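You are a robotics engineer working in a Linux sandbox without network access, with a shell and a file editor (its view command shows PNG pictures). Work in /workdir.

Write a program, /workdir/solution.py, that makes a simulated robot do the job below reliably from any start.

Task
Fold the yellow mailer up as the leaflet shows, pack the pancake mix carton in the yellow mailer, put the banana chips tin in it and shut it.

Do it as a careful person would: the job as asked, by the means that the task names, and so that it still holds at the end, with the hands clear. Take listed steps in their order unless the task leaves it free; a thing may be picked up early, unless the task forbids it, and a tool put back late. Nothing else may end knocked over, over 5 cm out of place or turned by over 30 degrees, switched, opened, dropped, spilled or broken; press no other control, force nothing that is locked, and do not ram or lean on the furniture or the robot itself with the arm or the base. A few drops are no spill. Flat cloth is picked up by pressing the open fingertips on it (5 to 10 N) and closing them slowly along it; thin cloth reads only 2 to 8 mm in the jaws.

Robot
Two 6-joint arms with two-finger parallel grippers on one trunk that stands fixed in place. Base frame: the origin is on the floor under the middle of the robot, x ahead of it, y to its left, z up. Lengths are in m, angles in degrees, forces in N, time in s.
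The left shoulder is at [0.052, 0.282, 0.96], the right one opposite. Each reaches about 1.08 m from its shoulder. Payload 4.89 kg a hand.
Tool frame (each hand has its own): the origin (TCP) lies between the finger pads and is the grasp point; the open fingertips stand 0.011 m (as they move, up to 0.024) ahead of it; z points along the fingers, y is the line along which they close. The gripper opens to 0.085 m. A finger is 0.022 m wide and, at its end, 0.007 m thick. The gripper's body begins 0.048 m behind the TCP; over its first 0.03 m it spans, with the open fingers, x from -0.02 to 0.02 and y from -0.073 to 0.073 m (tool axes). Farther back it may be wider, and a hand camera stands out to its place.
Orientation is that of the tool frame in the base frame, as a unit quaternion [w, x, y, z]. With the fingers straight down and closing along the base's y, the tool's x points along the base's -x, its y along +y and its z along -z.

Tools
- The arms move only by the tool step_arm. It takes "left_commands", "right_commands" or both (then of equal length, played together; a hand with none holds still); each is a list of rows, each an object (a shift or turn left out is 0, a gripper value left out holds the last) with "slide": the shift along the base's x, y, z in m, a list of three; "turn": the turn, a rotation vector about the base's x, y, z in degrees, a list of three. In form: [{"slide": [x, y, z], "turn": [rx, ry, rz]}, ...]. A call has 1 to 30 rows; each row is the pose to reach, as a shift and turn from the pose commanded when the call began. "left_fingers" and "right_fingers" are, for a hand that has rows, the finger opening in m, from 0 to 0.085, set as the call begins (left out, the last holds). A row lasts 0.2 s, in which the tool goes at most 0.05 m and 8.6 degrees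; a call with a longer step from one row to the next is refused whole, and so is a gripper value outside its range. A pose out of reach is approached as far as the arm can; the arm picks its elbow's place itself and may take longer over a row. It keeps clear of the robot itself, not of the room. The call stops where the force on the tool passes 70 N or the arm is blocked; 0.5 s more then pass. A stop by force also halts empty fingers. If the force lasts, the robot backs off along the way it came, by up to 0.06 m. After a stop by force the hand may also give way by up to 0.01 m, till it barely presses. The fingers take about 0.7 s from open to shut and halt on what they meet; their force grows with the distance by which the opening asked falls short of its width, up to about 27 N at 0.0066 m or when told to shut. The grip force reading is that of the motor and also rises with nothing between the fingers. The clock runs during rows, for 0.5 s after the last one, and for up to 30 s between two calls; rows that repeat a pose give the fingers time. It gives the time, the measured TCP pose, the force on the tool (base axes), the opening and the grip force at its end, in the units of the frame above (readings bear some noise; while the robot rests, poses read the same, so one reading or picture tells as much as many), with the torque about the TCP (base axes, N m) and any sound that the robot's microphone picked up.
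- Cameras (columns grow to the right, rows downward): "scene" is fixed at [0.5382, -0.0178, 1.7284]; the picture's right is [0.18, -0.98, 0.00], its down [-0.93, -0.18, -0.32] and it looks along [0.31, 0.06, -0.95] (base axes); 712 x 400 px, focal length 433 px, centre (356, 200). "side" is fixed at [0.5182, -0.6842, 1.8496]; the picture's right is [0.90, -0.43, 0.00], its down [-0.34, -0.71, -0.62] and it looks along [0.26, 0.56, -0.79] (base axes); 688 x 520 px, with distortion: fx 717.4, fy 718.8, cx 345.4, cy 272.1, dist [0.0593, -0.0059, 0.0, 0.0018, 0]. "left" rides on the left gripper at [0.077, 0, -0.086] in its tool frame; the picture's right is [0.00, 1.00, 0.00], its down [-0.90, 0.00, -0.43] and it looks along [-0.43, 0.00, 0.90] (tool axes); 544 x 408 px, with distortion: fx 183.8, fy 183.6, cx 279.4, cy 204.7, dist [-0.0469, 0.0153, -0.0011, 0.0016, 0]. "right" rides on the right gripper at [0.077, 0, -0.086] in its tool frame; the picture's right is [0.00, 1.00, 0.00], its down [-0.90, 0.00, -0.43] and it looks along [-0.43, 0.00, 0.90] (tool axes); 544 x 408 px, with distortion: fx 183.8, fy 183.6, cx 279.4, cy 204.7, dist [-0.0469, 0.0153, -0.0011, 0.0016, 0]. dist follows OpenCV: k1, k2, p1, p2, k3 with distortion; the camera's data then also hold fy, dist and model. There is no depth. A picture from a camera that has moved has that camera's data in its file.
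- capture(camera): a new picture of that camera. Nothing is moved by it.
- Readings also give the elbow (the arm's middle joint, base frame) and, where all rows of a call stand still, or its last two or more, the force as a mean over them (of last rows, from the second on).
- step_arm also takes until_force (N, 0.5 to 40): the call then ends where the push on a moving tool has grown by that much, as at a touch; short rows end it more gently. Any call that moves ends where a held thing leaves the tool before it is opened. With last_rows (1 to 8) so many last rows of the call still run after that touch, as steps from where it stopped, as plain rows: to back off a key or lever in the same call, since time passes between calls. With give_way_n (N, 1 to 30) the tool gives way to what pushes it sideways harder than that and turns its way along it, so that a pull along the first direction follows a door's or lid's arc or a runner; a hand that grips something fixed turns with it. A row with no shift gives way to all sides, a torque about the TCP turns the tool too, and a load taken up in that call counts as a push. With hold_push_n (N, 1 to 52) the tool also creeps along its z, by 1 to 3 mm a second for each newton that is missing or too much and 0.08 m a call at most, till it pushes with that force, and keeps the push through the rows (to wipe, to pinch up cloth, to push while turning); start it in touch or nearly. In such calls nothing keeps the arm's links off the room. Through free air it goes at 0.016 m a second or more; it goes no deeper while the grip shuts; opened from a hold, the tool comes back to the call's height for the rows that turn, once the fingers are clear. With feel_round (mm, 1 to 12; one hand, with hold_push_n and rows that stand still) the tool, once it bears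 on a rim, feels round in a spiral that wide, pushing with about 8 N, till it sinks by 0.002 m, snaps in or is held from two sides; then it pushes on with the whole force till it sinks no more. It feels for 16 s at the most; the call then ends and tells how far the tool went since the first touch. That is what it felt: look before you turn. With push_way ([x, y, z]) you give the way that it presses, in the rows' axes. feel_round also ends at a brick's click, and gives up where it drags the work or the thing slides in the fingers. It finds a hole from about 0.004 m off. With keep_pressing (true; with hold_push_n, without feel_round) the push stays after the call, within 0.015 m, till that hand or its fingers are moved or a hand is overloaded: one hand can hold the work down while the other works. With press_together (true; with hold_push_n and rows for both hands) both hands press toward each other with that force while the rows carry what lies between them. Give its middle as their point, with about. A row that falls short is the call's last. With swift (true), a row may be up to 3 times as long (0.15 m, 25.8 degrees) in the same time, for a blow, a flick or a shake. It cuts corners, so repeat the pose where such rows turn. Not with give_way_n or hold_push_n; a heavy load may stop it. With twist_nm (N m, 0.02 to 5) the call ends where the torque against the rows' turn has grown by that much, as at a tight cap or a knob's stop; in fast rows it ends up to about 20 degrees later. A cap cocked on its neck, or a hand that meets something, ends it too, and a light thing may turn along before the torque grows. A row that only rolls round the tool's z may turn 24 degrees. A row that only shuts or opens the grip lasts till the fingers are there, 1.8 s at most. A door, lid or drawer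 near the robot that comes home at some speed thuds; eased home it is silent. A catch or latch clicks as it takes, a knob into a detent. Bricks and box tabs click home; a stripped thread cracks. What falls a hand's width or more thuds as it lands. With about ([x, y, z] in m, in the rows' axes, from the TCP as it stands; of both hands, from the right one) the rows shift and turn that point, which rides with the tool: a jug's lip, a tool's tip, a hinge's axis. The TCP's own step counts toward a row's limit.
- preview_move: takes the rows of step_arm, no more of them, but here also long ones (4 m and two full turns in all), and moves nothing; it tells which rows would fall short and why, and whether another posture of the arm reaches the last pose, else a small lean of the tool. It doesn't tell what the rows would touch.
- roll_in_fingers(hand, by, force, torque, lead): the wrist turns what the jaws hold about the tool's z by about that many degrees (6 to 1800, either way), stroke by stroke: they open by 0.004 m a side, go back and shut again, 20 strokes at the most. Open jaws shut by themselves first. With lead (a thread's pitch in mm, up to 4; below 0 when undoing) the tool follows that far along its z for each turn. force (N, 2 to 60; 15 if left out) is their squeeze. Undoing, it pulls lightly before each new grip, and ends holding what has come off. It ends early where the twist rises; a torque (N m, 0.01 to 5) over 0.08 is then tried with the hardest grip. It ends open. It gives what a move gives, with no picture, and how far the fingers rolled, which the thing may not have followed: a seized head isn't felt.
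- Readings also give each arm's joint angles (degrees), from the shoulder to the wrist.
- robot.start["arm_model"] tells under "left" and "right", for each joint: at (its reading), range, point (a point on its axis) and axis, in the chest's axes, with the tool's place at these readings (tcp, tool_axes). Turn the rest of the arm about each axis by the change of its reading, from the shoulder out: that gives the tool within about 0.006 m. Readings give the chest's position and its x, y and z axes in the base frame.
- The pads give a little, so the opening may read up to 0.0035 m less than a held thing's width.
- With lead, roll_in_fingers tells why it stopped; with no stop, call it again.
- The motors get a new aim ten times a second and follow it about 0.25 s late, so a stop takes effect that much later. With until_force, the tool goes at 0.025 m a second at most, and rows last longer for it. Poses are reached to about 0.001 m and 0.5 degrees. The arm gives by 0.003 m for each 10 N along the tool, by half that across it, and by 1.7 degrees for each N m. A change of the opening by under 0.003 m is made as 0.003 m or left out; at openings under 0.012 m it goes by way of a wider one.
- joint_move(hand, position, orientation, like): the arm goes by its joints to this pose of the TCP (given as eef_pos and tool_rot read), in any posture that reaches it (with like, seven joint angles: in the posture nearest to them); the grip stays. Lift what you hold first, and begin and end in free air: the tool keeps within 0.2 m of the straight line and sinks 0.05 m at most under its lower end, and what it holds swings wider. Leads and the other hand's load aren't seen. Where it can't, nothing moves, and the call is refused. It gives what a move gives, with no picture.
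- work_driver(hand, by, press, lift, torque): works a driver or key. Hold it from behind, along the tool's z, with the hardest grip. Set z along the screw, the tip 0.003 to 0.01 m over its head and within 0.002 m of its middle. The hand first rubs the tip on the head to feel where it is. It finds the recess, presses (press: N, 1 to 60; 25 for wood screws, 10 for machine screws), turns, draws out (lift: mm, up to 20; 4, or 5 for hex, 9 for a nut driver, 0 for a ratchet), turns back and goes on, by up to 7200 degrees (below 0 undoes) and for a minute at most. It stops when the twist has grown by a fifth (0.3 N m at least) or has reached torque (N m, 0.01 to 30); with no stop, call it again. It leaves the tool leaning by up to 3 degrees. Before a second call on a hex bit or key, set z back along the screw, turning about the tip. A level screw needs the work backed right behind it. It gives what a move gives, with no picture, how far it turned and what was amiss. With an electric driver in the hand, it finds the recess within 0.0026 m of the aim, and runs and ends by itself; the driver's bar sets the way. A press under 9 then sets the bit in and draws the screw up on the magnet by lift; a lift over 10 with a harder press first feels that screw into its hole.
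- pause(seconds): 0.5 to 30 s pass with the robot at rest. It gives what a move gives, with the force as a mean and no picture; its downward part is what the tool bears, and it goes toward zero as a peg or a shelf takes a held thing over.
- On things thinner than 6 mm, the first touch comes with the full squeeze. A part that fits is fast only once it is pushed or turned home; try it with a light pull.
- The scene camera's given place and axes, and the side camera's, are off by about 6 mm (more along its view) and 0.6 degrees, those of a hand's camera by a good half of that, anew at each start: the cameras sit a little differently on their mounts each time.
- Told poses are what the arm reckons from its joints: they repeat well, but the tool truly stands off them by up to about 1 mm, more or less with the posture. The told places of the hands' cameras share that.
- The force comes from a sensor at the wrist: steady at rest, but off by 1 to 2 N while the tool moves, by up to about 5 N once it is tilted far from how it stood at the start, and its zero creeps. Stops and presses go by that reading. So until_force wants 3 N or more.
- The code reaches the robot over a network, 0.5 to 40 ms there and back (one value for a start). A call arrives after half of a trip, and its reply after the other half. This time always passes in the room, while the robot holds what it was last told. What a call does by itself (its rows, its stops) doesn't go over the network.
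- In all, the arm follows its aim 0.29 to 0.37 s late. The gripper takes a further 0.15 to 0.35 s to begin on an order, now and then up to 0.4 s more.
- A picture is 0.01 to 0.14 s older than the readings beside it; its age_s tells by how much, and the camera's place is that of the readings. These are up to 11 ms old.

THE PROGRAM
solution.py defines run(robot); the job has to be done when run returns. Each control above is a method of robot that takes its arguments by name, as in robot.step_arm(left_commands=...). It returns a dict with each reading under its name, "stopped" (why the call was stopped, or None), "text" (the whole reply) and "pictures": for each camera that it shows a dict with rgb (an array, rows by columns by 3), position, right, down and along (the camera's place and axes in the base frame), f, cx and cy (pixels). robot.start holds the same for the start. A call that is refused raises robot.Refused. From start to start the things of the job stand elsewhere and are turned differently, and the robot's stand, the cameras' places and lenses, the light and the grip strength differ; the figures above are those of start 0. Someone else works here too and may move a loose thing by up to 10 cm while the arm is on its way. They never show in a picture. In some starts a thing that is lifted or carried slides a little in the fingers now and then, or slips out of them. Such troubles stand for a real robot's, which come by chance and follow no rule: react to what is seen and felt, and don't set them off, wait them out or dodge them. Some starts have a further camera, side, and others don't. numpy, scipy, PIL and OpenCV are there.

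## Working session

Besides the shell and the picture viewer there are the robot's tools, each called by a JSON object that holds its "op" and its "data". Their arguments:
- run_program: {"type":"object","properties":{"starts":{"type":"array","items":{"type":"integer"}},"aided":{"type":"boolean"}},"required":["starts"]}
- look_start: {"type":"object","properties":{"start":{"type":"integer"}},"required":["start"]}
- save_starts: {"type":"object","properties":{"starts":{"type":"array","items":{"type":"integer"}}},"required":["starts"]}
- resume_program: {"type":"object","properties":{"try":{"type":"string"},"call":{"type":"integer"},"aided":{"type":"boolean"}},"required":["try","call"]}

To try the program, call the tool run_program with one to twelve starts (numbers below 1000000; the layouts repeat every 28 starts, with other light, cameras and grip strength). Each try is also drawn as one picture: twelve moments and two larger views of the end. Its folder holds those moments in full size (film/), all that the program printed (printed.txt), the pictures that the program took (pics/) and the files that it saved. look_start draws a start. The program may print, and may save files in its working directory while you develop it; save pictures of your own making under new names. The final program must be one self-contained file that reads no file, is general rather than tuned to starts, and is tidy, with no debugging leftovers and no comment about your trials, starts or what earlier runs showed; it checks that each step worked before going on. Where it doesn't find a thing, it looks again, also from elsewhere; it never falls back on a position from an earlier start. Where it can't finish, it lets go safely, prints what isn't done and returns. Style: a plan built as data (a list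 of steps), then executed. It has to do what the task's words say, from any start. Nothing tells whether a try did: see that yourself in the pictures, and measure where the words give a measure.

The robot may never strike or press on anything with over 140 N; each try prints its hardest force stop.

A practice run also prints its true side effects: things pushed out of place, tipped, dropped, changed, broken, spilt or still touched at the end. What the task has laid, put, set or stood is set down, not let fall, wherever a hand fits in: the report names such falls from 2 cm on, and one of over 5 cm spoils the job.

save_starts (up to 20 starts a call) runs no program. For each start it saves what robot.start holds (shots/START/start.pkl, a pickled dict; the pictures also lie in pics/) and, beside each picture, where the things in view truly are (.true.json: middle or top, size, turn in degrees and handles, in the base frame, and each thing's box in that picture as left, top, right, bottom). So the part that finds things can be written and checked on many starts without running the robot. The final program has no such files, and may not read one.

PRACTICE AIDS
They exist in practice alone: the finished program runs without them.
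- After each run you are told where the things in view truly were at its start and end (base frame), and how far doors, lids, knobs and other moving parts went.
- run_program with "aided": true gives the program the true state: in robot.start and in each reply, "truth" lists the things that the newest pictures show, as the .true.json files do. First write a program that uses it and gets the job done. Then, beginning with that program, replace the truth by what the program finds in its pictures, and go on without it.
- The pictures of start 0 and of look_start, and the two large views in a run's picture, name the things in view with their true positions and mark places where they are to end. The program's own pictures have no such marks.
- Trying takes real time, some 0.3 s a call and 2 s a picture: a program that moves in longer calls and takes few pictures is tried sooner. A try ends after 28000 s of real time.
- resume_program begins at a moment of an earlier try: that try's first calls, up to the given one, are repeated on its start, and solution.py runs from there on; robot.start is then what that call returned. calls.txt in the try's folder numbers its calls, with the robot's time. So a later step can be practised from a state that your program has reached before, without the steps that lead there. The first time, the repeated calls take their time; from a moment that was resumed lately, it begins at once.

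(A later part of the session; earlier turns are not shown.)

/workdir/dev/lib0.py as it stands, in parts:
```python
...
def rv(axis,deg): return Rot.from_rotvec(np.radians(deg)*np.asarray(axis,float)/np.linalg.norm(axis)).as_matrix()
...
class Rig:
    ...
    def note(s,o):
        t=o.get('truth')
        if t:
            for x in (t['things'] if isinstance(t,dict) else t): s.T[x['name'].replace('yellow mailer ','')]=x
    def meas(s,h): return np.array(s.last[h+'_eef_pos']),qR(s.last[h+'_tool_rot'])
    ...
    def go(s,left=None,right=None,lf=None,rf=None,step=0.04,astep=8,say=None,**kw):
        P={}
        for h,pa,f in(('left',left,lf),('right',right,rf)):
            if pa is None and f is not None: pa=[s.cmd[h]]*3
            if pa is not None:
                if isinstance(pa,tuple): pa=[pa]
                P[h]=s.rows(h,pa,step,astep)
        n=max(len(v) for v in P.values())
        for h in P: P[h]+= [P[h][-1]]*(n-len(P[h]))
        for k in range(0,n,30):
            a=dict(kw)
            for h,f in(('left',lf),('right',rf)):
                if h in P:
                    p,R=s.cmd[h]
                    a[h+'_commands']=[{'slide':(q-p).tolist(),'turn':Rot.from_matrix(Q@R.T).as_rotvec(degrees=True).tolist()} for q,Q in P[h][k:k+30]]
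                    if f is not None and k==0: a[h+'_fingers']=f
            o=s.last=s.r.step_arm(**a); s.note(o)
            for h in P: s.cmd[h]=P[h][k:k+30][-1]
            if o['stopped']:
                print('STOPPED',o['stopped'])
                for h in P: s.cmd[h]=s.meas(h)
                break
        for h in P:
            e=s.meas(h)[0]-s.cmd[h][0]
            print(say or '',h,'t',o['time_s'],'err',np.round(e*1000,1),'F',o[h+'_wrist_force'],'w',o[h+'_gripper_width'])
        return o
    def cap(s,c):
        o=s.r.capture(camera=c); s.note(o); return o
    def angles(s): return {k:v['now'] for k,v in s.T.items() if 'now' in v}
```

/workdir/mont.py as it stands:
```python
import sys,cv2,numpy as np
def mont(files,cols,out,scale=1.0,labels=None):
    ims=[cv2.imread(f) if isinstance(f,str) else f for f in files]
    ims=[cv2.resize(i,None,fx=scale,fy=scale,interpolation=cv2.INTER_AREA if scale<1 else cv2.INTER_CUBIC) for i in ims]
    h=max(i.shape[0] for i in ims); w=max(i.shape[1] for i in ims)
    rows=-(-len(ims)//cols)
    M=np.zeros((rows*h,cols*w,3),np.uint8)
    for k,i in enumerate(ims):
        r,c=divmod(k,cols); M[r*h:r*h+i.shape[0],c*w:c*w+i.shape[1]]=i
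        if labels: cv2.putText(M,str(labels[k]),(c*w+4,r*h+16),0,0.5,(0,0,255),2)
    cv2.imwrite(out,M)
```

View /workdir/m.png

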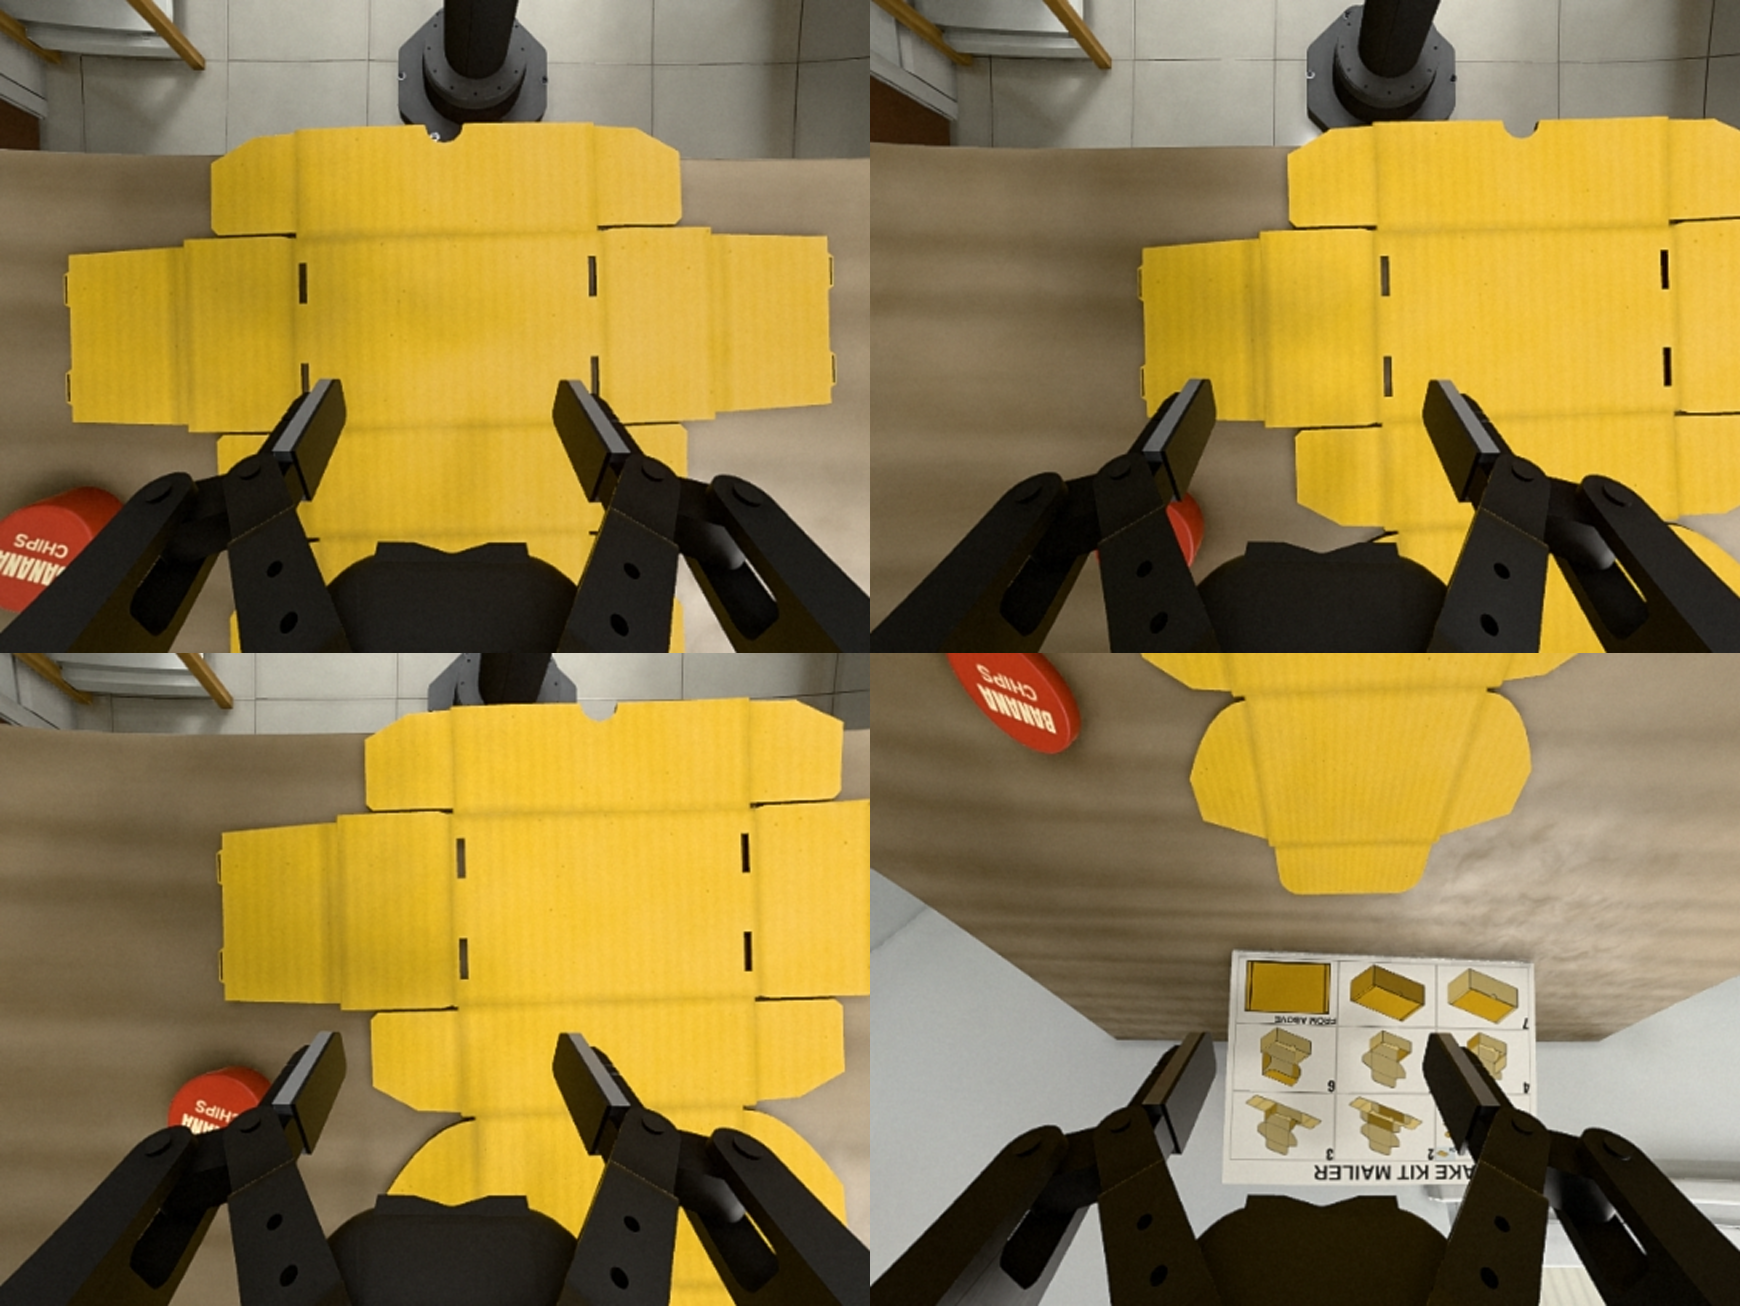

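View /workdir/l.png

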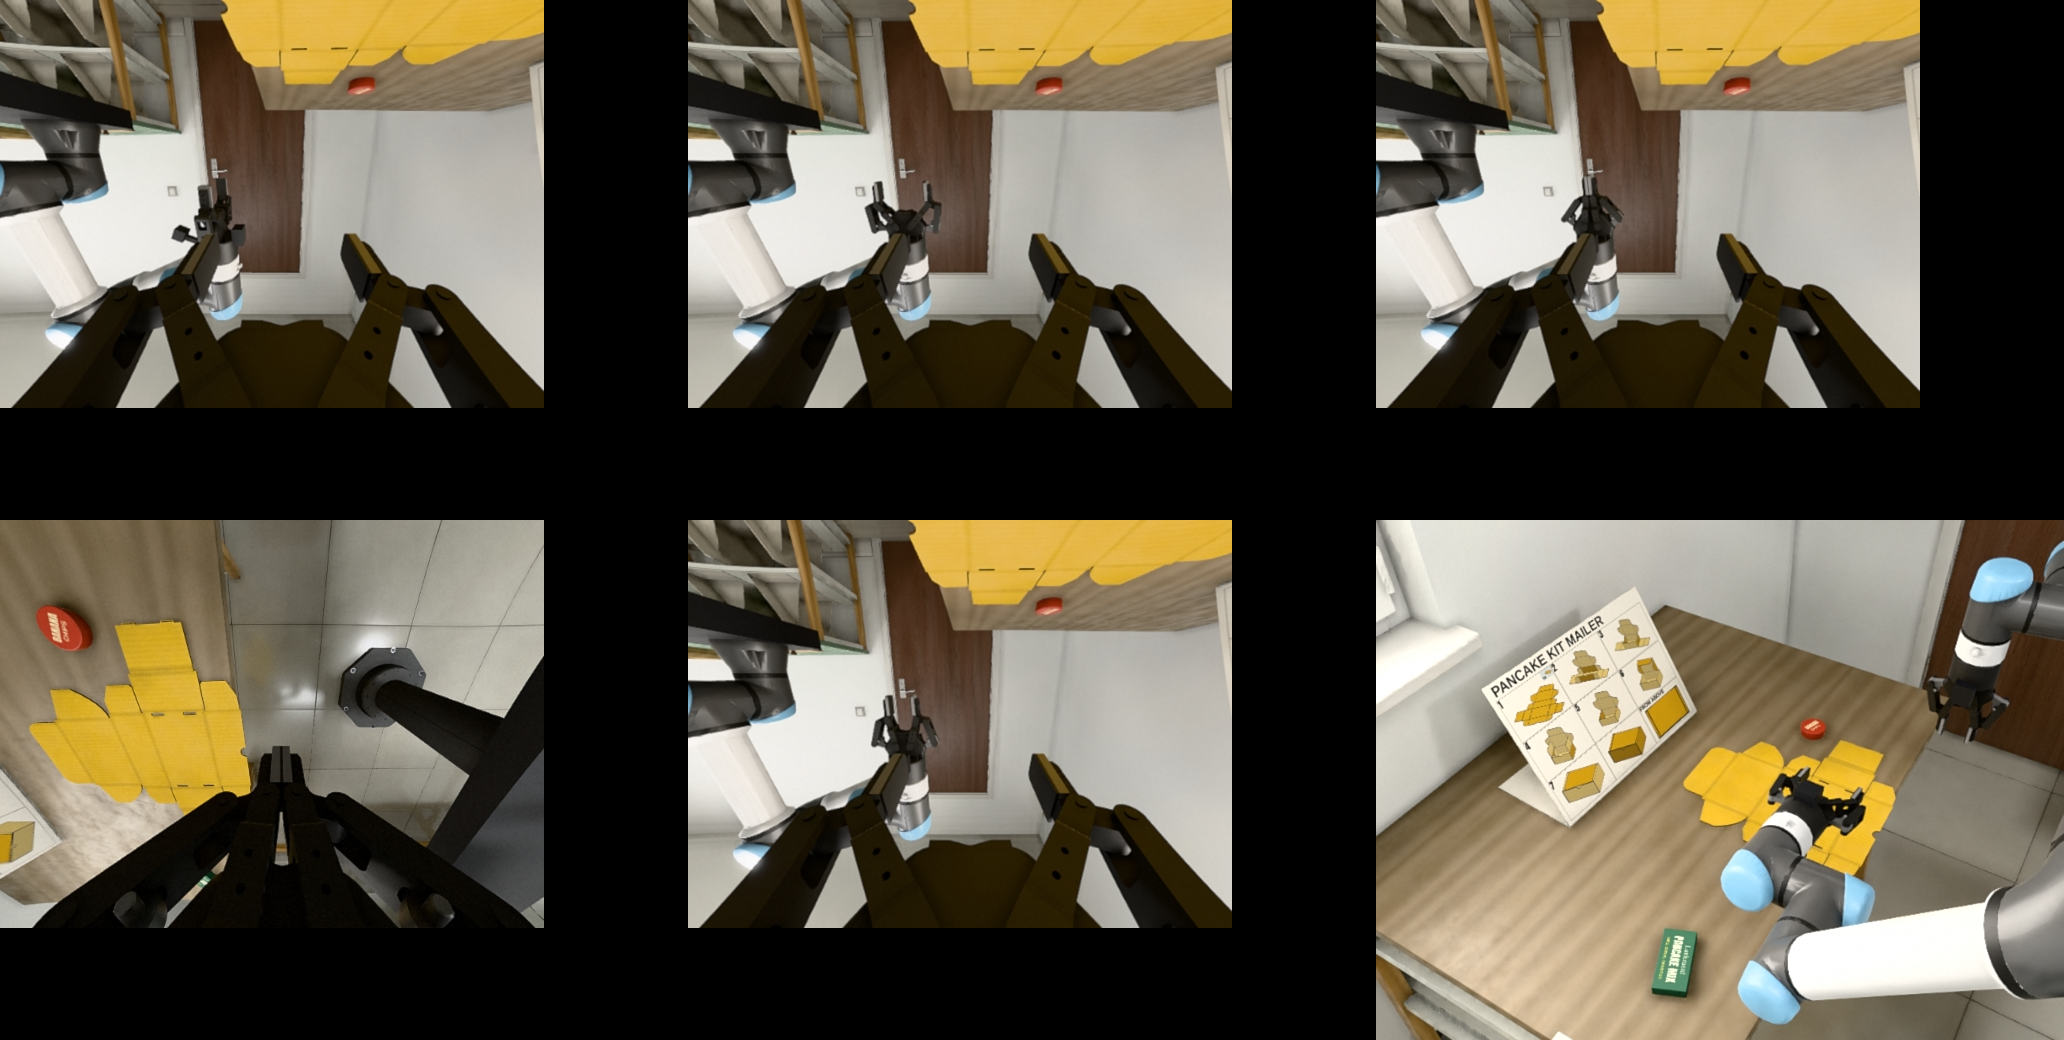

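```bash
cd /workdir; cat > dev/viz.py <<'E'
import numpy as np,cv2,json
def loadpic(f):
    c=json.load(open(f[:-4]+'.json')); c['rgb']=cv2.imread(f)[:,:,::-1].copy(); return c
def project(c,P):
    P=np.asarray(P,float)-c['position']
    z=P@c['along']; x=P@c['right']/z; y=P@c['down']/z
    if 'dist' in c:
        k1,k2,p1,p2,k3=c['dist']; r=x*x+y*y; k=1+k1*r+k2*r*r+k3*r**3
        x,y=x*k+2*p1*x*y+p2*(r+2*x*x),y*k+p1*(r+2*y*y)+2*p2*x*y
    return np.stack([c['f']*x+c['cx'],c.get('fy',c['f'])*y+c['cy']],-1)
def rect(c,org,yaw,ur,vr,res,z,grid=True):
    a=np.radians(yaw); U,V=np.meshgrid(np.arange(ur[0],ur[1],res),np.arange(vr[1],vr[0],-res))
    P=np.stack([org[0]+U*np.cos(a)-V*np.sin(a),org[1]+U*np.sin(a)+V*np.cos(a),U*0+z],-1)
    m=project(c,P).astype(np.float32)
    im=cv2.remap(c['rgb'][:,:,::-1].copy(),m[...,0],m[...,1],cv2.INTER_CUBIC)
    if grid:
        o=im.copy()
        for u in np.arange(np.ceil(ur[0]/.02)*.02,ur[1],.02):
            x=int(round((u-ur[0])/res)); cv2.line(o,(x,0),(x,9999),(255,0,0),1); cv2.putText(im,'%d'%round(u*1000),(x+1,12),0,.4,(255,255,255))
        for v in np.arange(np.ceil(vr[0]/.02)*.02,vr[1],.02):
            y=int(round((vr[1]-v)/res)); cv2.line(o,(0,y),(9999,y),(255,0,0),1); cv2.putText(im,'%d'%round(v*1000),(1,y-1),0,.4,(255,255,255))
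        im=cv2.addWeighted(im,.7,o,.3,0)
    return im
E
cd dev; python3 -c "
from viz import *
c=loadpic('../runs/003_start20/pics/009_right.png'); a=rect(c,(.753,-.071),-88,(-.1,.24),(-.13,.07),.0003,.743)
c=loadpic('../runs/003_start20/pics/011_right.png'); b=rect(c,(.753,-.071),-88,(-.16,.18),(.07,.3),.0003,.743)
cv2.imwrite('../m.png',np.vstack([b,a]))"
```

```text
(no output)
```

View /workdir/m.png

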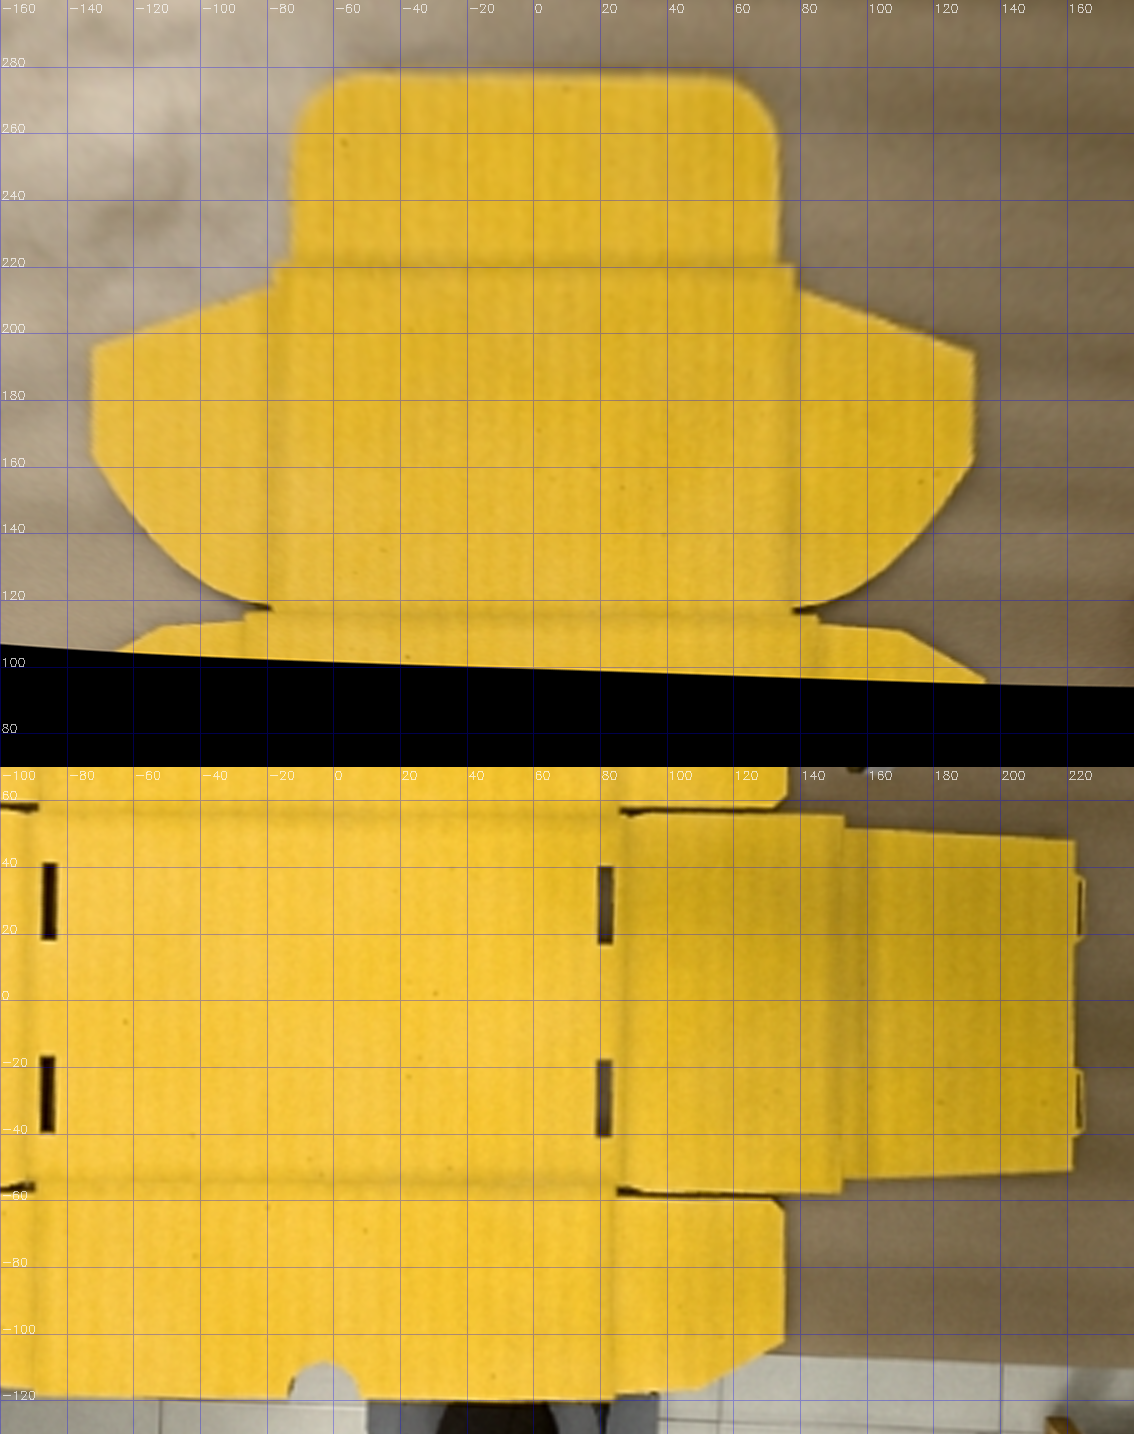

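```bash
cd /workdir; cat >> dev/lib0.py <<'E'
def tiplen(w): return 0.011+np.sqrt(0.0575**2-(w/2-0.0057)**2)-0.044
def frame(z,y):
    z=np.asarray(z,float)/np.linalg.norm(z); y=np.asarray(y,float); y=y-z*(y@z); y/=np.linalg.norm(y)
    return np.stack([np.cross(y,z),y,z],1)
def S(a): return np.sin(np.radians(a))
def C(a): return np.cos(np.radians(a))
E
sed -i "s/^        for h in P:\n            e=//" dev/lib0.py
python3 - <<'E'
s=open('/workdir/dev/lib0.py').read()
s=s.replace("""            print(say or '',h""","""            if np.linalg.norm(e)>0.025: print('SHORT',h); s.cmd[h]=s.meas(h)
            print(say or '',h""")
s=s.replace("o[h+'_wrist_force']","o.get(h+'_mean force',o[h+'_wrist_force'])")
open('/workdir/dev/lib0.py','w').write(s)
E
cat > dev/e2.py <<'E'
def run(robot):
    g=Rig(robot); t0=time.time()
    m=g.T['yellow mailer']; c=np.array(m['centre']); c[2]=0.74; B=rv(Z,m['yaw'])
    def P(u,v,z,R,off=(0,0,tiplen(0))):
        R=B@R; return (c+B@np.array([u,v,z])/1000-R@np.array(off),R)
    def ang(*k): print('      ',{n:a for n,a in g.angles().items() if abs(a)>0.5}, g.T['yellow mailer']['centre'],g.T['yellow mailer']['yaw'],g.T['yellow mailer']['tilt'])
    RL=frame([S(35),0,-C(35)],[-1,0,0])
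    RR=frame([0,0,-1],[0,-1,0]); RR=frame([0,0,-1],[-1,0,0])
    g.go(left=P(-50,20,60,RL),right=P(235,0,60,RR),lf=0,rf=0)
    g.go(left=P(-50,20,15,RL),right=P(235,0,10,RR))
    o=g.go(left=P(-50,20,-5,RL),until_force=8,step=0.002); print(o['text']); print('tip',g.meas('left')[0]+g.meas('left')[1][:,2]*tiplen(0))
    o=g.go(right=P(235,0,-5,RR),until_force=4,step=0.002); print('tip',g.meas('right')[0]+g.meas('right')[1][:,2]*tiplen(0))
    z0=(g.meas('right')[0]+g.meas('right')[1][:,2]*tiplen(0))[2]*1000-740
    print('z0',z0)
    g.go(right=[P(235,0,z0+1.5,RR)]*3); ang()
    for u,z in((230,1.5),(228,1.5),(226,1.5),(225,2.5),(224,5),(223,8),(221,12),(218,20),(212,30),(205,40),(195,50),(180,55),(160,55),(140,50),(120,45)):
        g.go(right=[P(u,0,z0+z,RR)]*3,say=(u,z)); ang()
    g.cap('side')
    g.go(right=[P(235,0,45,RR)]*3); ang(); g.cap('side'); ang()
    o=robot.pause(seconds=5); g.note(o); ang()
    print(time.time()-t0)
E
cat dev/lib0.py dev/e2.py > solution.py
```

```text
(no output)
```

{"op": "run_program", "data": {"starts": [20], "aided": true}}

```text
start 20: the program ran to its end; ended at 36 s after 24 calls; force stops 0; side effects: kit box is still touched; picture: runs/004_start20/film.png
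truly, at the start (base frame, m): yellow mailer middle [0.753, -0.071, 0.741], turned -88.0 degrees; pancake mix carton middle [0.81, 0.355, 0.75], turned 113.0 degrees; yellow mailer inside top [0.757, -0.071, 0.743], turned -88.0 degrees; banana chips tin middle [0.873, -0.283, 0.749], turned -109.0 degrees; yellow mailer right inner wall middle [0.759, -0.26, 0.741], turned to 0.0 degrees (shut 90.0, open 0.0); yellow mailer right front ear middle [0.672, -0.182, 0.741], turned to -0.0 degrees (shut 90.0, open 0.0); yellow mailer right wall top middle [0.758, -0.226, 0.741], turned to 0.0 degrees (shut 90.0, open 0.0); yellow mailer right outer wall middle [0.757, -0.191, 0.741], turned to -0.0 degrees (shut 90.0, open 0.0); yellow mailer front wall middle [0.668, -0.074, 0.741], turned to -0.0 degrees (shut 90.0, open 0.0); yellow mailer right back ear middle [0.841, -0.177, 0.741], turned to 0.0 degrees (shut 90.0, open 0.0); yellow mailer left inner wall middle [0.747, 0.118, 0.741], turned to 0.0 degrees (shut 90.0, open 0.0); yellow mailer left front ear middle [0.666, 0.035, 0.741], turned to -0.0 degrees (shut 90.0, open 0.0); yellow mailer left wall top middle [0.748, 0.084, 0.741], turned to 0.0 degrees (shut 90.0, open 0.0); yellow mailer left outer wall middle [0.749, 0.049, 0.741], turned to -0.0 degrees (shut 90.0, open 0.0); yellow mailer back wall middle [0.839, -0.068, 0.741], turned to -0.0 degrees (shut 90.0, open 0.0); yellow mailer right lid wing middle [0.926, -0.166, 0.741], turned to 0.0 degrees (shut 90.0, open 0.0)
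truly, at the end (base frame, m): yellow mailer middle [0.753, -0.071, 0.741], turned -88.0 degrees; pancake mix carton middle [0.81, 0.355, 0.75], turned 113.0 degrees; yellow mailer inside top [0.757, -0.071, 0.743], turned -88.0 degrees; banana chips tin middle [0.873, -0.283, 0.749], turned -109.0 degrees; yellow mailer left outer wall middle [0.749, 0.049, 0.741], turned to -0.0 degrees (shut 90.0, open 0.0); yellow mailer right inner wall middle [0.759, -0.26, 0.741], turned to 0.0 degrees (shut 90.0, open 0.0); yellow mailer left back ear middle [0.834, 0.04, 0.742], turned to 0.0 degrees (shut 90.0, open 0.0); yellow mailer back wall middle [0.839, -0.068, 0.741], turned to -0.0 degrees (shut 90.0, open 0.0); yellow mailer left wall top middle [0.748, 0.084, 0.741], turned to -0.0 degrees (shut 90.0, open 0.0); yellow mailer right wall top middle [0.758, -0.226, 0.741], turned to -0.0 degrees (shut 90.0, open 0.0); yellow mailer left front ear middle [0.666, 0.035, 0.742], turned to 0.0 degrees (shut 90.0, open 0.0); yellow mailer front wall middle [0.668, -0.074, 0.741], turned to -0.0 degrees (shut 90.0, open 0.0); yellow mailer left inner wall middle [0.747, 0.118, 0.741], turned to 0.0 degrees (shut 90.0, open 0.0); yellow mailer right outer wall middle [0.757, -0.191, 0.741], turned to -0.0 degrees (shut 90.0, open 0.0); yellow mailer left lid wing middle [0.919, 0.035, 0.742], turned to 0.0 degrees (shut 90.0, open 0.0); yellow mailer lid middle [0.922, -0.065, 0.741], turned to 0.0 degrees (shut 90.0, open 0.0)
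truly, parts that move: yellow mailer right inner wall turns from 90 (shut) to 0 (open) degrees: 0 at the start, 0 to 0 on the way, 0 at the end; yellow mailer right front ear turns from 90 (shut) to 0 (open) degrees: -0 at the start, -0 to -0 on the way, 0 at the end; yellow mailer right wall top turns from 90 (shut) to 0 (open) degrees: 0 at the start, 0 to 0 on the way, -0 at the end; yellow mailer right outer wall turns from 90 (shut) to 0 (open) degrees: -0 at the start, -0 to -0 on the way, -0 at the end; yellow mailer front wall turns from 90 (shut) to 0 (open) degrees: -0 at the start, -0 to -0 on the way, -0 at the end; yellow mailer right back ear turns from 90 (shut) to 0 (open) degrees: 0 at the start, 0 to 0 on the way, 0 at the end; yellow mailer left inner wall turns from 90 (shut) to 0 (open) degrees: 0 at the start, 0 to 0 on the way, 0 at the end; yellow mailer left front ear turns from 90 (shut) to 0 (open) degrees: -0 at the start, -0 to -0 on the way, 0 at the end
0, 1.0, 0.0], [0.0, 0.0, 1.0]]
stopped in row 9 (left hand): the force on the tool changed by as much as was asked; the commanded pose now lies on the row's line, as far along as the tool got
tip [ 0.7711 -0.0202  0.7453]
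STOPPED stopped in row 8 (right hand): the force on the tool changed by as much as was asked; the commanded pose now lies on the row's line, as far along as the tool got
 right t 8.5 err [0. 0. 0.] F [0.4, 0.1, 1.1] w 0.0
tip [ 0.7608 -0.3059  0.7398]
z0 -0.2167323374736725
 right t 9.8 err [-0.1 -0.  -0.4] F [0.23, 0.28, 0.27] w 0.0
       {} [0.753, -0.071, 0.741] -88.0 0
(230, 1.5) right t 11.1 err [-0.   0.2 -0.4] F [-0.07, -0.11, 0.02] w 0.0
       {} [0.753, -0.071, 0.741] -88.0 0
(228, 1.5) right t 12.3 err [-0.4  0.1 -0.4] F [-0.03, -0.02, -0.02] w 0.0
       {} [0.753, -0.071, 0.741] -88.0 0
(226, 1.5) right t 13.6 err [-0.1  0.2 -0.4] F [-0.07, 0.16, -0.2] w 0.0
       {} [0.753, -0.071, 0.741] -88.0 0
(225, 2.5) right t 14.9 err [ 0.   0.3 -0.4] F [-0.25, 0.08, 0.0] w 0.0
       {} [0.753, -0.071, 0.741] -88.0 0
(224, 5) right t 16.2 err [-0.1  0.2  0.5] F [-0.32, 0.14, -0.06] w 0.0
       {} [0.753, -0.071, 0.741] -88.0 0
(223, 8) right t 17.4 err [-0.1 -0.2  0.3] F [-0.07, 0.25, -0.13] w 0.0
       {} [0.753, -0.071, 0.741] -88.0 0
(221, 12) right t 18.7 err [ 0.3 -0.1 -0. ] F [-0.06, 0.2, -0.21] w 0.0
       {} [0.753, -0.071, 0.741] -88.0 0
(218, 20) right t 20.0 err [ 0.4 -0.2 -0.4] F [0.07, -0.12, 0.14] w 0.0
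       {} [0.753, -0.071, 0.741] -88.0 0
(212, 30) right t 21.2 err [ 0.3 -0.   0.1] F [0.08, -0.04, -0.31] w 0.0
       {} [0.753, -0.071, 0.741] -88.0 0
(205, 40) right t 22.5 err [ 0.6 -0.  -0.1] F [0.31, 0.03, 0.11] w 0.0
       {} [0.753, -0.071, 0.741] -88.0 0
(195, 50) right t 23.8 err [ 0.1 -0.1 -0.1] F [0.05, -0.3, 0.16] w 0.0
       {} [0.753, -0.071, 0.741] -88.0 0
(180, 55) right t 25.1 err [ 0.7 -0.6 -0.1] F [0.11, -0.31, 0.22] w 0.0
       {} [0.753, -0.071, 0.741] -88.0 0
(160, 55) right t 26.3 err [ 0.4 -0.5 -0.1] F [0.07, -0.26, 0.14] w 0.0
       {} [0.753, -0.071, 0.741] -88.0 0
(140, 50) right t 27.6 err [ 0.1 -0.2 -0.3] F [0.32, 0.15, 0.32] w 0.0
       {} [0.753, -0.071, 0.741] -88.0 0
(120, 45) right t 28.9 err [ 0.1 -0.2 -0.1] F [0.19, 0.08, 0.54] w 0.0
       {} [0.753, -0.071, 0.741] -88.0 0
 right t 30.6 err [ 0.4 -0.2 -0.5] F [0.11, 0.0, 0.48] w 0.0
       {} [0.753, -0.071, 0.741] -88.0 0
       {} [0.753, -0.071, 0.741] -88.0 0
       {} [0.753, -0.071, 0.741] -88.0 0
57.132768869400024
```

```bash
cd /workdir; cut -c1-300 $(ls -d runs/* | tail -1)/printed.txt
```

```text
 left t 2.9 err [-0.4 -0.2  0.1] F [0.8, 0.2, 0.4] w 0.0
 right t 2.9 err [ 0.2 -0.1  0.3] F [-0.3, 0.1, 0.3] w 0.0
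 left t 4.0 err [-0.3 -0.1  0.5] F [0.3, 1.0, -0.2] w 0.0
 right t 4.0 err [-0.3 -0.1  0.1] F [-0.5, 0.1, 0.9] w 0.0
STOPPED stopped in row 9 (left hand): the force on the tool changed by as much as was asked; the commanded pose now lies on the row's line, as far along as the tool got
 left t 6.3 err [0. 0. 0.] F [1.2, -0.6, 1.7] w 0.0
time_s: 6.3
left_eef_pos: [0.7706, -0.0063, 0.7651]
left_tool_rot: [0.006, -0.015, 0.953, -0.302]
left_wrist_force: [1.2, -0.6, 1.7]
left_torque: [0.01, 0.17, -0.11]
left_gripper_width: 0.0
left_grip_force: 29.4
left_joint angles: [12.0, 55.9, 0.0, 74.2, 139.7, 56.1, 16.8]
left_elbow: [0.4028, 0.3399, 1.199]
right_eef_pos: [0.7609, -0.306, 0.7744]
right_tool_rot: [0.0, -0.018, 1.0, 0.002]
right_wrist_force: [0.1, 0.1, 0.7]
right_torque: [0.0, 0.01, 0.02]
right_gripper_width: 0.0
right_grip_force: 29.9
right_joint angles: [-1.7, 44.0, 0.0, 85.6, 129.5, 89.8, -3.7]
right_elbow: [0.3551, -0.4219, 1.2659]
left joints allow a turn about the tool's z of: [190.0, -150.0]
chest position: [0.0, -0.0, 0.96]
chest axes: [[1.0, 0.0, 0.0], [0.0, 1.0, 0.0], [0.0, 0.0, 1.0]]
stopped in row 9 (left hand): the force on the tool changed by as much as was asked; the commanded pose now lies on the row's line, as far along as the tool got
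tip [ 0.7711 -0.0202  0.7453]
STOPPED stopped in row 8 (right hand): the force on the tool changed by as much as was asked; the commanded pose now lies on the row's line, as far along as the tool got
 right t 8.5 err [0. 0. 0.] F [0.4, 0.1, 1.1] w 0.0
tip [ 0.7608 -0.3059  0.7398]
z0 -0.2167323374736725
 right t 9.8 err [-0.1 -0.  -0.4] F [0.23, 0.28, 0.27] w 0.0
       {} [0.753, -0.071, 0.741] -88.0 0
(230, 1.5) right t 11.1 err [-0.   0.2 -0.4] F [-0.07, -0.11, 0.02] w 0.0
       {} [0.753, -0.071, 0.741] -88.0 0
(228, 1.5) right t 12.3 err [-0.4  0.1 -0.4] F [-0.03, -0.02, -0.02] w 0.0
       {} [0.753, -0.071, 0.741] -88.0 0
(226, 1.5) right t 13.6 err [-0.1  0.2 -0.4] F [-0.07, 0.16, -0.2] w 0.0
       {} [0.753, -0.071, 0.741] -88.0 0
(225, 2.5) right t 14.9 err [ 0.   0.3 -0.4] F [-0.25, 0.08, 0.0] w 0.0
       {} [0.753, -0.071, 0.741] -88.0 0
(224, 5) right t 16.2 err [-0.1  0.2  0.5] F [-0.32, 0.14, -0.06] w 0.0
       {} [0.753, -0.071, 0.741] -88.0 0
(223, 8) right t 17.4 err [-0.1 -0.2  0.3] F [-0.07, 0.25, -0.13] w 0.0
       {} [0.753, -0.071, 0.741] -88.0 0
(221, 12) right t 18.7 err [ 0.3 -0.1 -0. ] F [-0.06, 0.2, -0.21] w 0.0
       {} [0.753, -0.071, 0.741] -88.0 0
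(218, 20) right t 20.0 err [ 0.4 -0.2 -0.4] F [0.07, -0.12, 0.14] w 0.0
       {} [0.753, -0.071, 0.741] -88.0 0
(212, 30) right t 21.2 err [ 0.3 -0.   0.1] F [0.08, -0.04, -0.31] w 0.0
       {} [0.753, -0.071, 0.741] -88.0 0
(205, 40) right t 22.5 err [ 0.6 -0.  -0.1] F [0.31, 0.03, 0.11] w 0.0
       {} [0.753, -0.071, 0.741] -88.0 0
(195, 50) right t 23.8 err [ 0.1 -0.1 -0.1] F [0.05, -0.3, 0.16] w 0.0
       {} [0.753, -0.071, 0.741] -88.0 0
(180, 55) right t 25.1 err [ 0.7 -0.6 -0.1] F [0.11, -0.31, 0.22] w 0.0
       {} [0.753, -0.071, 0.741] -88.0 0
(160, 55) right t 26.3 err [ 0.4 -0.5 -0.1] F [0.07, -0.26, 0.14] w 0.0
       {} [0.753, -0.071, 0.741] -88.0 0
(140, 50) right t 27.6 err [ 0.1 -0.2 -0.3] F [0.32, 0.15, 0.32] w 0.0
       {} [0.753, -0.071, 0.741] -88.0 0
(120, 45) right t 28.9 err [ 0.1 -0.2 -0.1] F [0.19, 0.08, 0.54] w 0.0
       {} [0.753, -0.071, 0.741] -88.0 0
 right t 30.6 err [ 0.4 -0.2 -0.5] F [0.11, 0.0, 0.48] w 0.0
       {} [0.753, -0.071, 0.741] -88.0 0
       {} [0.753, -0.071, 0.741] -88.0 0
       {} [0.753, -0.071, 0.741] -88.0 0
57.132768869400024
```

```bash
cd /workdir; python3 - <<'E'
s=open('/workdir/dev/lib0.py').read()
s=s.replace("DOWN=np","""_LOG=open('log.txt','w')
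def log(*a): print(*a,file=_LOG,flush=True)
DOWN=np""",1).replace("print('STOPPED',o['stopped'])","log('STOPPED',o['stopped'][:90])").replace("print('SHORT'","log('SHORT'").replace("print(say","log(say")
s=s.replace("            o=s.last=s.r.step_arm(**a); s.note(o)\n","            o=s.last=s.r.step_arm(**a); s.note(o)\n            if 'sound' in o or 'click' in o['text']: log('SOUND',[l for l in o['text'].split('\\n') if 'sound' in l or 'click' in l])\n")
open('/workdir/dev/lib0.py','w').write(s)
E
cat > dev/e2.py <<'E'
def run(robot):
    g=Rig(robot); t0=time.time()
    m=g.T['yellow mailer']; c=np.array(m['centre']); c[2]=0.74; B=rv(Z,m['yaw'])
    def P(u,v,z,R,off=(0,0,tiplen(0))):
        R=B@R; return (c+B@np.array([u,v,z])/1000-R@np.array(off),R)
    def ang(*k): log('      ',{n:a for n,a in g.angles().items() if abs(a)>0.5}, g.T['yellow mailer']['centre'],g.T['yellow mailer']['yaw'],g.T['yellow mailer']['tilt'])
    RL=frame([S(35),0,-C(35)],[-1,0,0])
    RR=frame([0,0,-1],[-1,0,0])
    g.go(left=P(-40,10,60,RL),right=P(235,0,60,RR),lf=0,rf=0)
    g.go(left=P(-40,10,15,RL),right=P(235,0,10,RR))
    g.go(left=P(-40,10,1,RL),right=P(232,0,0.5,RR),step=0.004)
    for u,z in((226,.5),(224,.5),(224,3),(223,8),(220,16),(212,30),(195,50),(180,55),(160,55),(140,50),(120,45)):
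        g.go(right=[P(u,0,z,RR)]*3,say=(u,z)); ang()
    g.cap('side')
    g.go(right=[P(235,0,45,RR)]*3); ang(); g.cap('side'); ang()
    o=robot.pause(seconds=3); g.note(o); ang()
    # front wall
    RR=frame([0,0,-1],[0,-1,0])
    g.go(right=[P(235,0,130,RR),P(40,-135,130,RR),P(40,-135,-5,RR)])
    for u,z in((-121,-3),(-121,3),(-119,12),(-112,28),(-100,42),(-80,45),(-63,45),(-50,45),(-40,45)):
        g.go(right=[P(40,u,z,RR)]*3,say=(u,z)); ang()
    g.cap('side')
    g.go(right=[P(40,-130,45,RR)]*3); ang(); g.cap('side'); ang()
    log(time.time()-t0)
E
cat dev/lib0.py dev/e2.py > solution.py
```

```text
(no output)
```

{"op": "run_program", "data": {"starts": [20], "aided": true}}

```text
start 20: the program ran to its end; ended at 43 s after 31 calls; force stops 0; side effects: kit box is still touched; picture: runs/005_start20/film.png
truly, at the start (base frame, m): yellow mailer middle [0.753, -0.071, 0.741], turned -88.0 degrees; pancake mix carton middle [0.81, 0.355, 0.75], turned 113.0 degrees; yellow mailer inside top [0.757, -0.071, 0.743], turned -88.0 degrees; banana chips tin middle [0.873, -0.283, 0.749], turned -109.0 degrees; yellow mailer right inner wall middle [0.759, -0.26, 0.741], turned to 0.0 degrees (shut 90.0, open 0.0); yellow mailer right front ear middle [0.672, -0.182, 0.741], turned to -0.0 degrees (shut 90.0, open 0.0); yellow mailer right wall top middle [0.758, -0.226, 0.741], turned to 0.0 degrees (shut 90.0, open 0.0); yellow mailer right outer wall middle [0.757, -0.191, 0.741], turned to -0.0 degrees (shut 90.0, open 0.0); yellow mailer front wall middle [0.668, -0.074, 0.741], turned to -0.0 degrees (shut 90.0, open 0.0); yellow mailer right back ear middle [0.841, -0.177, 0.741], turned to 0.0 degrees (shut 90.0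, open 0.0); yellow mailer left inner wall middle [0.747, 0.118, 0.741], turned to 0.0 degrees (shut 90.0, open 0.0); yellow mailer left front ear middle [0.666, 0.035, 0.741], turned to -0.0 degrees (shut 90.0, open 0.0); yellow mailer left wall top middle [0.748, 0.084, 0.741], turned to 0.0 degrees (shut 90.0, open 0.0); yellow mailer left outer wall middle [0.749, 0.049, 0.741], turned to -0.0 degrees (shut 90.0, open 0.0); yellow mailer back wall middle [0.839, -0.068, 0.741], turned to -0.0 degrees (shut 90.0, open 0.0); yellow mailer right lid wing middle [0.926, -0.166, 0.741], turned to 0.0 degrees (shut 90.0, open 0.0)
truly, at the end (base frame, m): yellow mailer middle [0.754, -0.071, 0.741], turned -88.0 degrees; pancake mix carton middle [0.81, 0.355, 0.75], turned 113.0 degrees; yellow mailer inside top [0.758, -0.071, 0.743], turned -88.0 degrees; banana chips tin middle [0.873, -0.283, 0.749], turned -109.0 degrees; yellow mailer left outer wall middle [0.75, 0.049, 0.741], turned to 0.0 degrees (shut 90.0, open 0.0); yellow mailer front wall middle [0.669, -0.074, 0.741], turned to -0.0 degrees (shut 90.0, open 0.0); yellow mailer left back ear middle [0.834, 0.041, 0.742], turned to 0.0 degrees (shut 90.0, open 0.0); yellow mailer back wall middle [0.84, -0.068, 0.741], turned to -0.0 degrees (shut 90.0, open 0.0); yellow mailer left wall top middle [0.748, 0.084, 0.741], turned to -0.0 degrees (shut 90.0, open 0.0); yellow mailer right front ear middle [0.674, -0.183, 0.742], turned to 0.0 degrees (shut 90.0, open 0.0); yellow mailer left front ear middle [0.666, 0.035, 0.742], turned to 0.0 degrees (shut 90.0, open 0.0); yellow mailer left inner wall middle [0.747, 0.118, 0.741], turned to 0.0 degrees (shut 90.0, open 0.0); yellow mailer left lid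 wing middle [0.92, 0.036, 0.742], turned to 0.0 degrees (shut 90.0, open 0.0); yellow mailer right outer wall middle [0.759, -0.191, 0.742], turned to 0.0 degrees (shut 90.0, open 0.0); yellow mailer lid middle [0.924, -0.064, 0.741], turned to 0.0 degrees (shut 90.0, open 0.0); yellow mailer right back ear middle [0.842, -0.176, 0.742], turned to 0.0 degrees (shut 90.0, open 0.0)
truly, parts that move: yellow mailer right inner wall turns from 90 (shut) to 0 (open) degrees: 0 at the start, 0 to 0 on the way, 0 at the end; yellow mailer right front ear turns from 90 (shut) to 0 (open) degrees: -0 at the start, -0 to -0 on the way, 0 at the end; yellow mailer right wall top turns from 90 (shut) to 0 (open) degrees: 0 at the start, 0 to 0 on the way, -0 at the end; yellow mailer right outer wall turns from 90 (shut) to 0 (open) degrees: -0 at the start, -0 to -0 on the way, 0 at the end; yellow mailer front wall turns from 90 (shut) to 0 (open) degrees: -0 at the start, -0 to -0 on the way, -0 at the end; yellow mailer right back ear turns from 90 (shut) to 0 (open) degrees: 0 at the start, 0 to 0 on the way, 0 at the end; yellow mailer left inner wall turns from 90 (shut) to 0 (open) degrees: 0 at the start, 0 to 0 on the way, 0 at the end; yellow mailer left front ear turns from 90 (shut) to 0 (open) degrees: -0 at the start, -0 to -0 on the way, 0 at the end
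```

```bash
cd /workdir; D=$(ls -d runs/* | tail -1); ls $D; cut -c1-200 $D/log.txt
```

```text
calls.txt
film
film.png
log.txt
pics
printed.txt
solution.py
 left t 2.9 err [-0.9 -0.2 -0.6] F [1.2, 0.5, 0.0] w 0.0
 right t 2.9 err [-0.  -0.6 -0.1] F [-0.1, 0.0, 0.4] w 0.0
 left t 4.0 err [-0.  -0.2  0.1] F [0.3, 0.9, -0.7] w 0.0
 right t 4.0 err [ 0.4 -0.5  0.1] F [-0.1, 0.4, 0.8] w 0.0
 left t 5.5 err [-0.1  0.1  3.7] F [-1.7, 1.2, 6.3] w 0.0
 right t 5.5 err [ 0.5 -0.2  0.2] F [0.3, 0.1, 0.7] w 0.0
(226, 0.5) right t 6.7 err [-0.6  0.3  0.5] F [0.31, -0.17, 0.62] w 0.0
       {} [0.753, -0.071, 0.741] -88.0 0
(224, 0.5) right t 8.0 err [ 0.2 -0.6  1. ] F [0.07, -1.79, 2.5] w 0.0
       {} [0.753, -0.071, 0.741] -88.0 0
(224, 3) right t 9.2 err [ 0.1 -0.4 -0.1] F [0.06, -0.36, 0.44] w 0.0
       {} [0.753, -0.071, 0.741] -88.0 0
(223, 8) right t 10.5 err [-0.2 -0.5  0.2] F [-0.12, 0.38, -0.05] w 0.0
       {} [0.753, -0.071, 0.741] -88.0 0
(220, 16) right t 11.8 err [-0.3 -0.3  0.7] F [-0.18, -0.04, -0.22] w 0.0
       {} [0.753, -0.071, 0.741] -88.0 0
(212, 30) right t 13.1 err [-0.3 -0.1  0.1] F [-0.13, 0.18, -0.01] w 0.0
       {} [0.753, -0.071, 0.741] -88.0 0
(195, 50) right t 14.3 err [-0.3 -0.2  0.6] F [-0.14, 0.42, 0.13] w 0.0
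       {} [0.753, -0.071, 0.741] -88.0 0
(180, 55) right t 15.6 err [-0.1 -0.3  0.5] F [-0.13, -0.02, 0.13] w 0.0
       {} [0.753, -0.071, 0.741] -88.0 0
(160, 55) right t 16.9 err [-0.6  0.   0.2] F [0.15, 0.17, 0.02] w 0.0
       {} [0.753, -0.071, 0.741] -88.0 0
(140, 50) right t 18.1 err [ 0.  -0.1  0.4] F [0.28, 0.02, 0.3] w 0.0
       {} [0.753, -0.071, 0.741] -88.0 0
(120, 45) right t 19.4 err [-0.5 -0.2  0.2] F [0.08, -0.18, -0.1] w 0.0
       {} [0.753, -0.071, 0.741] -88.0 0
 right t 21.1 err [-0.4 -0.1  0.5] F [0.07, -0.11, -0.17] w 0.0
       {} [0.753, -0.071, 0.741] -88.0 0
       {} [0.753, -0.071, 0.741] -88.0 0
       {} [0.753, -0.071, 0.741] -88.0 0
 right t 29.9 err [0.  0.2 0.1] F [0.2, 0.1, 0.6] w 0.0
(-121, -3) right t 31.1 err [-0.2 -0.3  0.6] F [-0.22, 0.3, 0.4] w 0.0
       {} [0.754, -0.071, 0.741] -88.0 0
(-121, 3) right t 32.4 err [-0.2 -0.3 -0.2] F [0.1, 0.34, -0.25] w 0.0
       {} [0.754, -0.071, 0.741] -88.0 0
(-119, 12) right t 33.7 err [-0.3 -0.3 -0. ] F [0.12, 0.5, -0.16] w 0.0
       {} [0.754, -0.071, 0.741] -88.0 0
(-112, 28) right t 35.0 err [-0.3 -0.6  0.1] F [-0.46, 0.11, -0.04] w 0.0
       {} [0.754, -0.071, 0.741] -88.0 0
(-100, 42) right t 36.2 err [-0.3  0.2  0.6] F [-0.11, -0.02, 0.31] w 0.0
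       {} [0.754, -0.071, 0.741] -88.0 0
(-80, 45) right t 37.5 err [-0.4 -0.4 -0. ] F [0.15, 0.13, 0.41] w 0.0
       {} [0.754, -0.071, 0.741] -88.0 0
(-63, 45) right t 38.8 err [-0.4  0.1 -0. ] F [0.12, 0.15, 0.33] w 0.0
       {} [0.754, -0.071, 0.741] -88.0 0
(-50, 45) right t 40.0 err [ 0.3 -0.5  0.1] F [0.02, 0.49, 0.18] w 0.0
       {} [0.754, -0.071, 0.741] -88.0 0
(-40, 45) right t 41.3 err [-0.  -0.3 -0.1] F [-0.17, 0.15, 0.08] w 0.0
       {} [0.754, -0.071, 0.741] -88.0 0
 right t 43.0 err [-0.1 -0.4  0.4] F [-0.13, 0.07, 0.48] w 0.0
       {} [0.754, -0.071, 0.741] -88.0 0
       {} [0.754, -0.071, 0.741] -88.0 0
73.70382165908813
```

```bash
cd /workdir; ls runs runs/005_start20/pics runs/005_start20/film; python3 -c "
from mont import *
import glob
fs=sorted(glob.glob('runs/005_start20/pics/*side.png'))[1:]
mont(fs,2,'m.png',1.0)"
```

```text
runs:
003_start20
004_start20
005_start20

runs/005_start20/film:
00_0s.png
01_5s.png
02_5s.png
03_11s.png
04_16s.png
05_21s.png
06_21s.png
07_30s.png
08_35s.png
09_40s.png
10_40s.png
11_43s.png

runs/005_start20/pics:
000_left.json
000_left.png
000_right.json
000_right.png
000_scene.json
000_scene.png
000_side.json
000_side.png
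018_side.json
018_side.png
021_side.json
021_side.png
036_side.json
036_side.png
038_side.json
038_side.png
```

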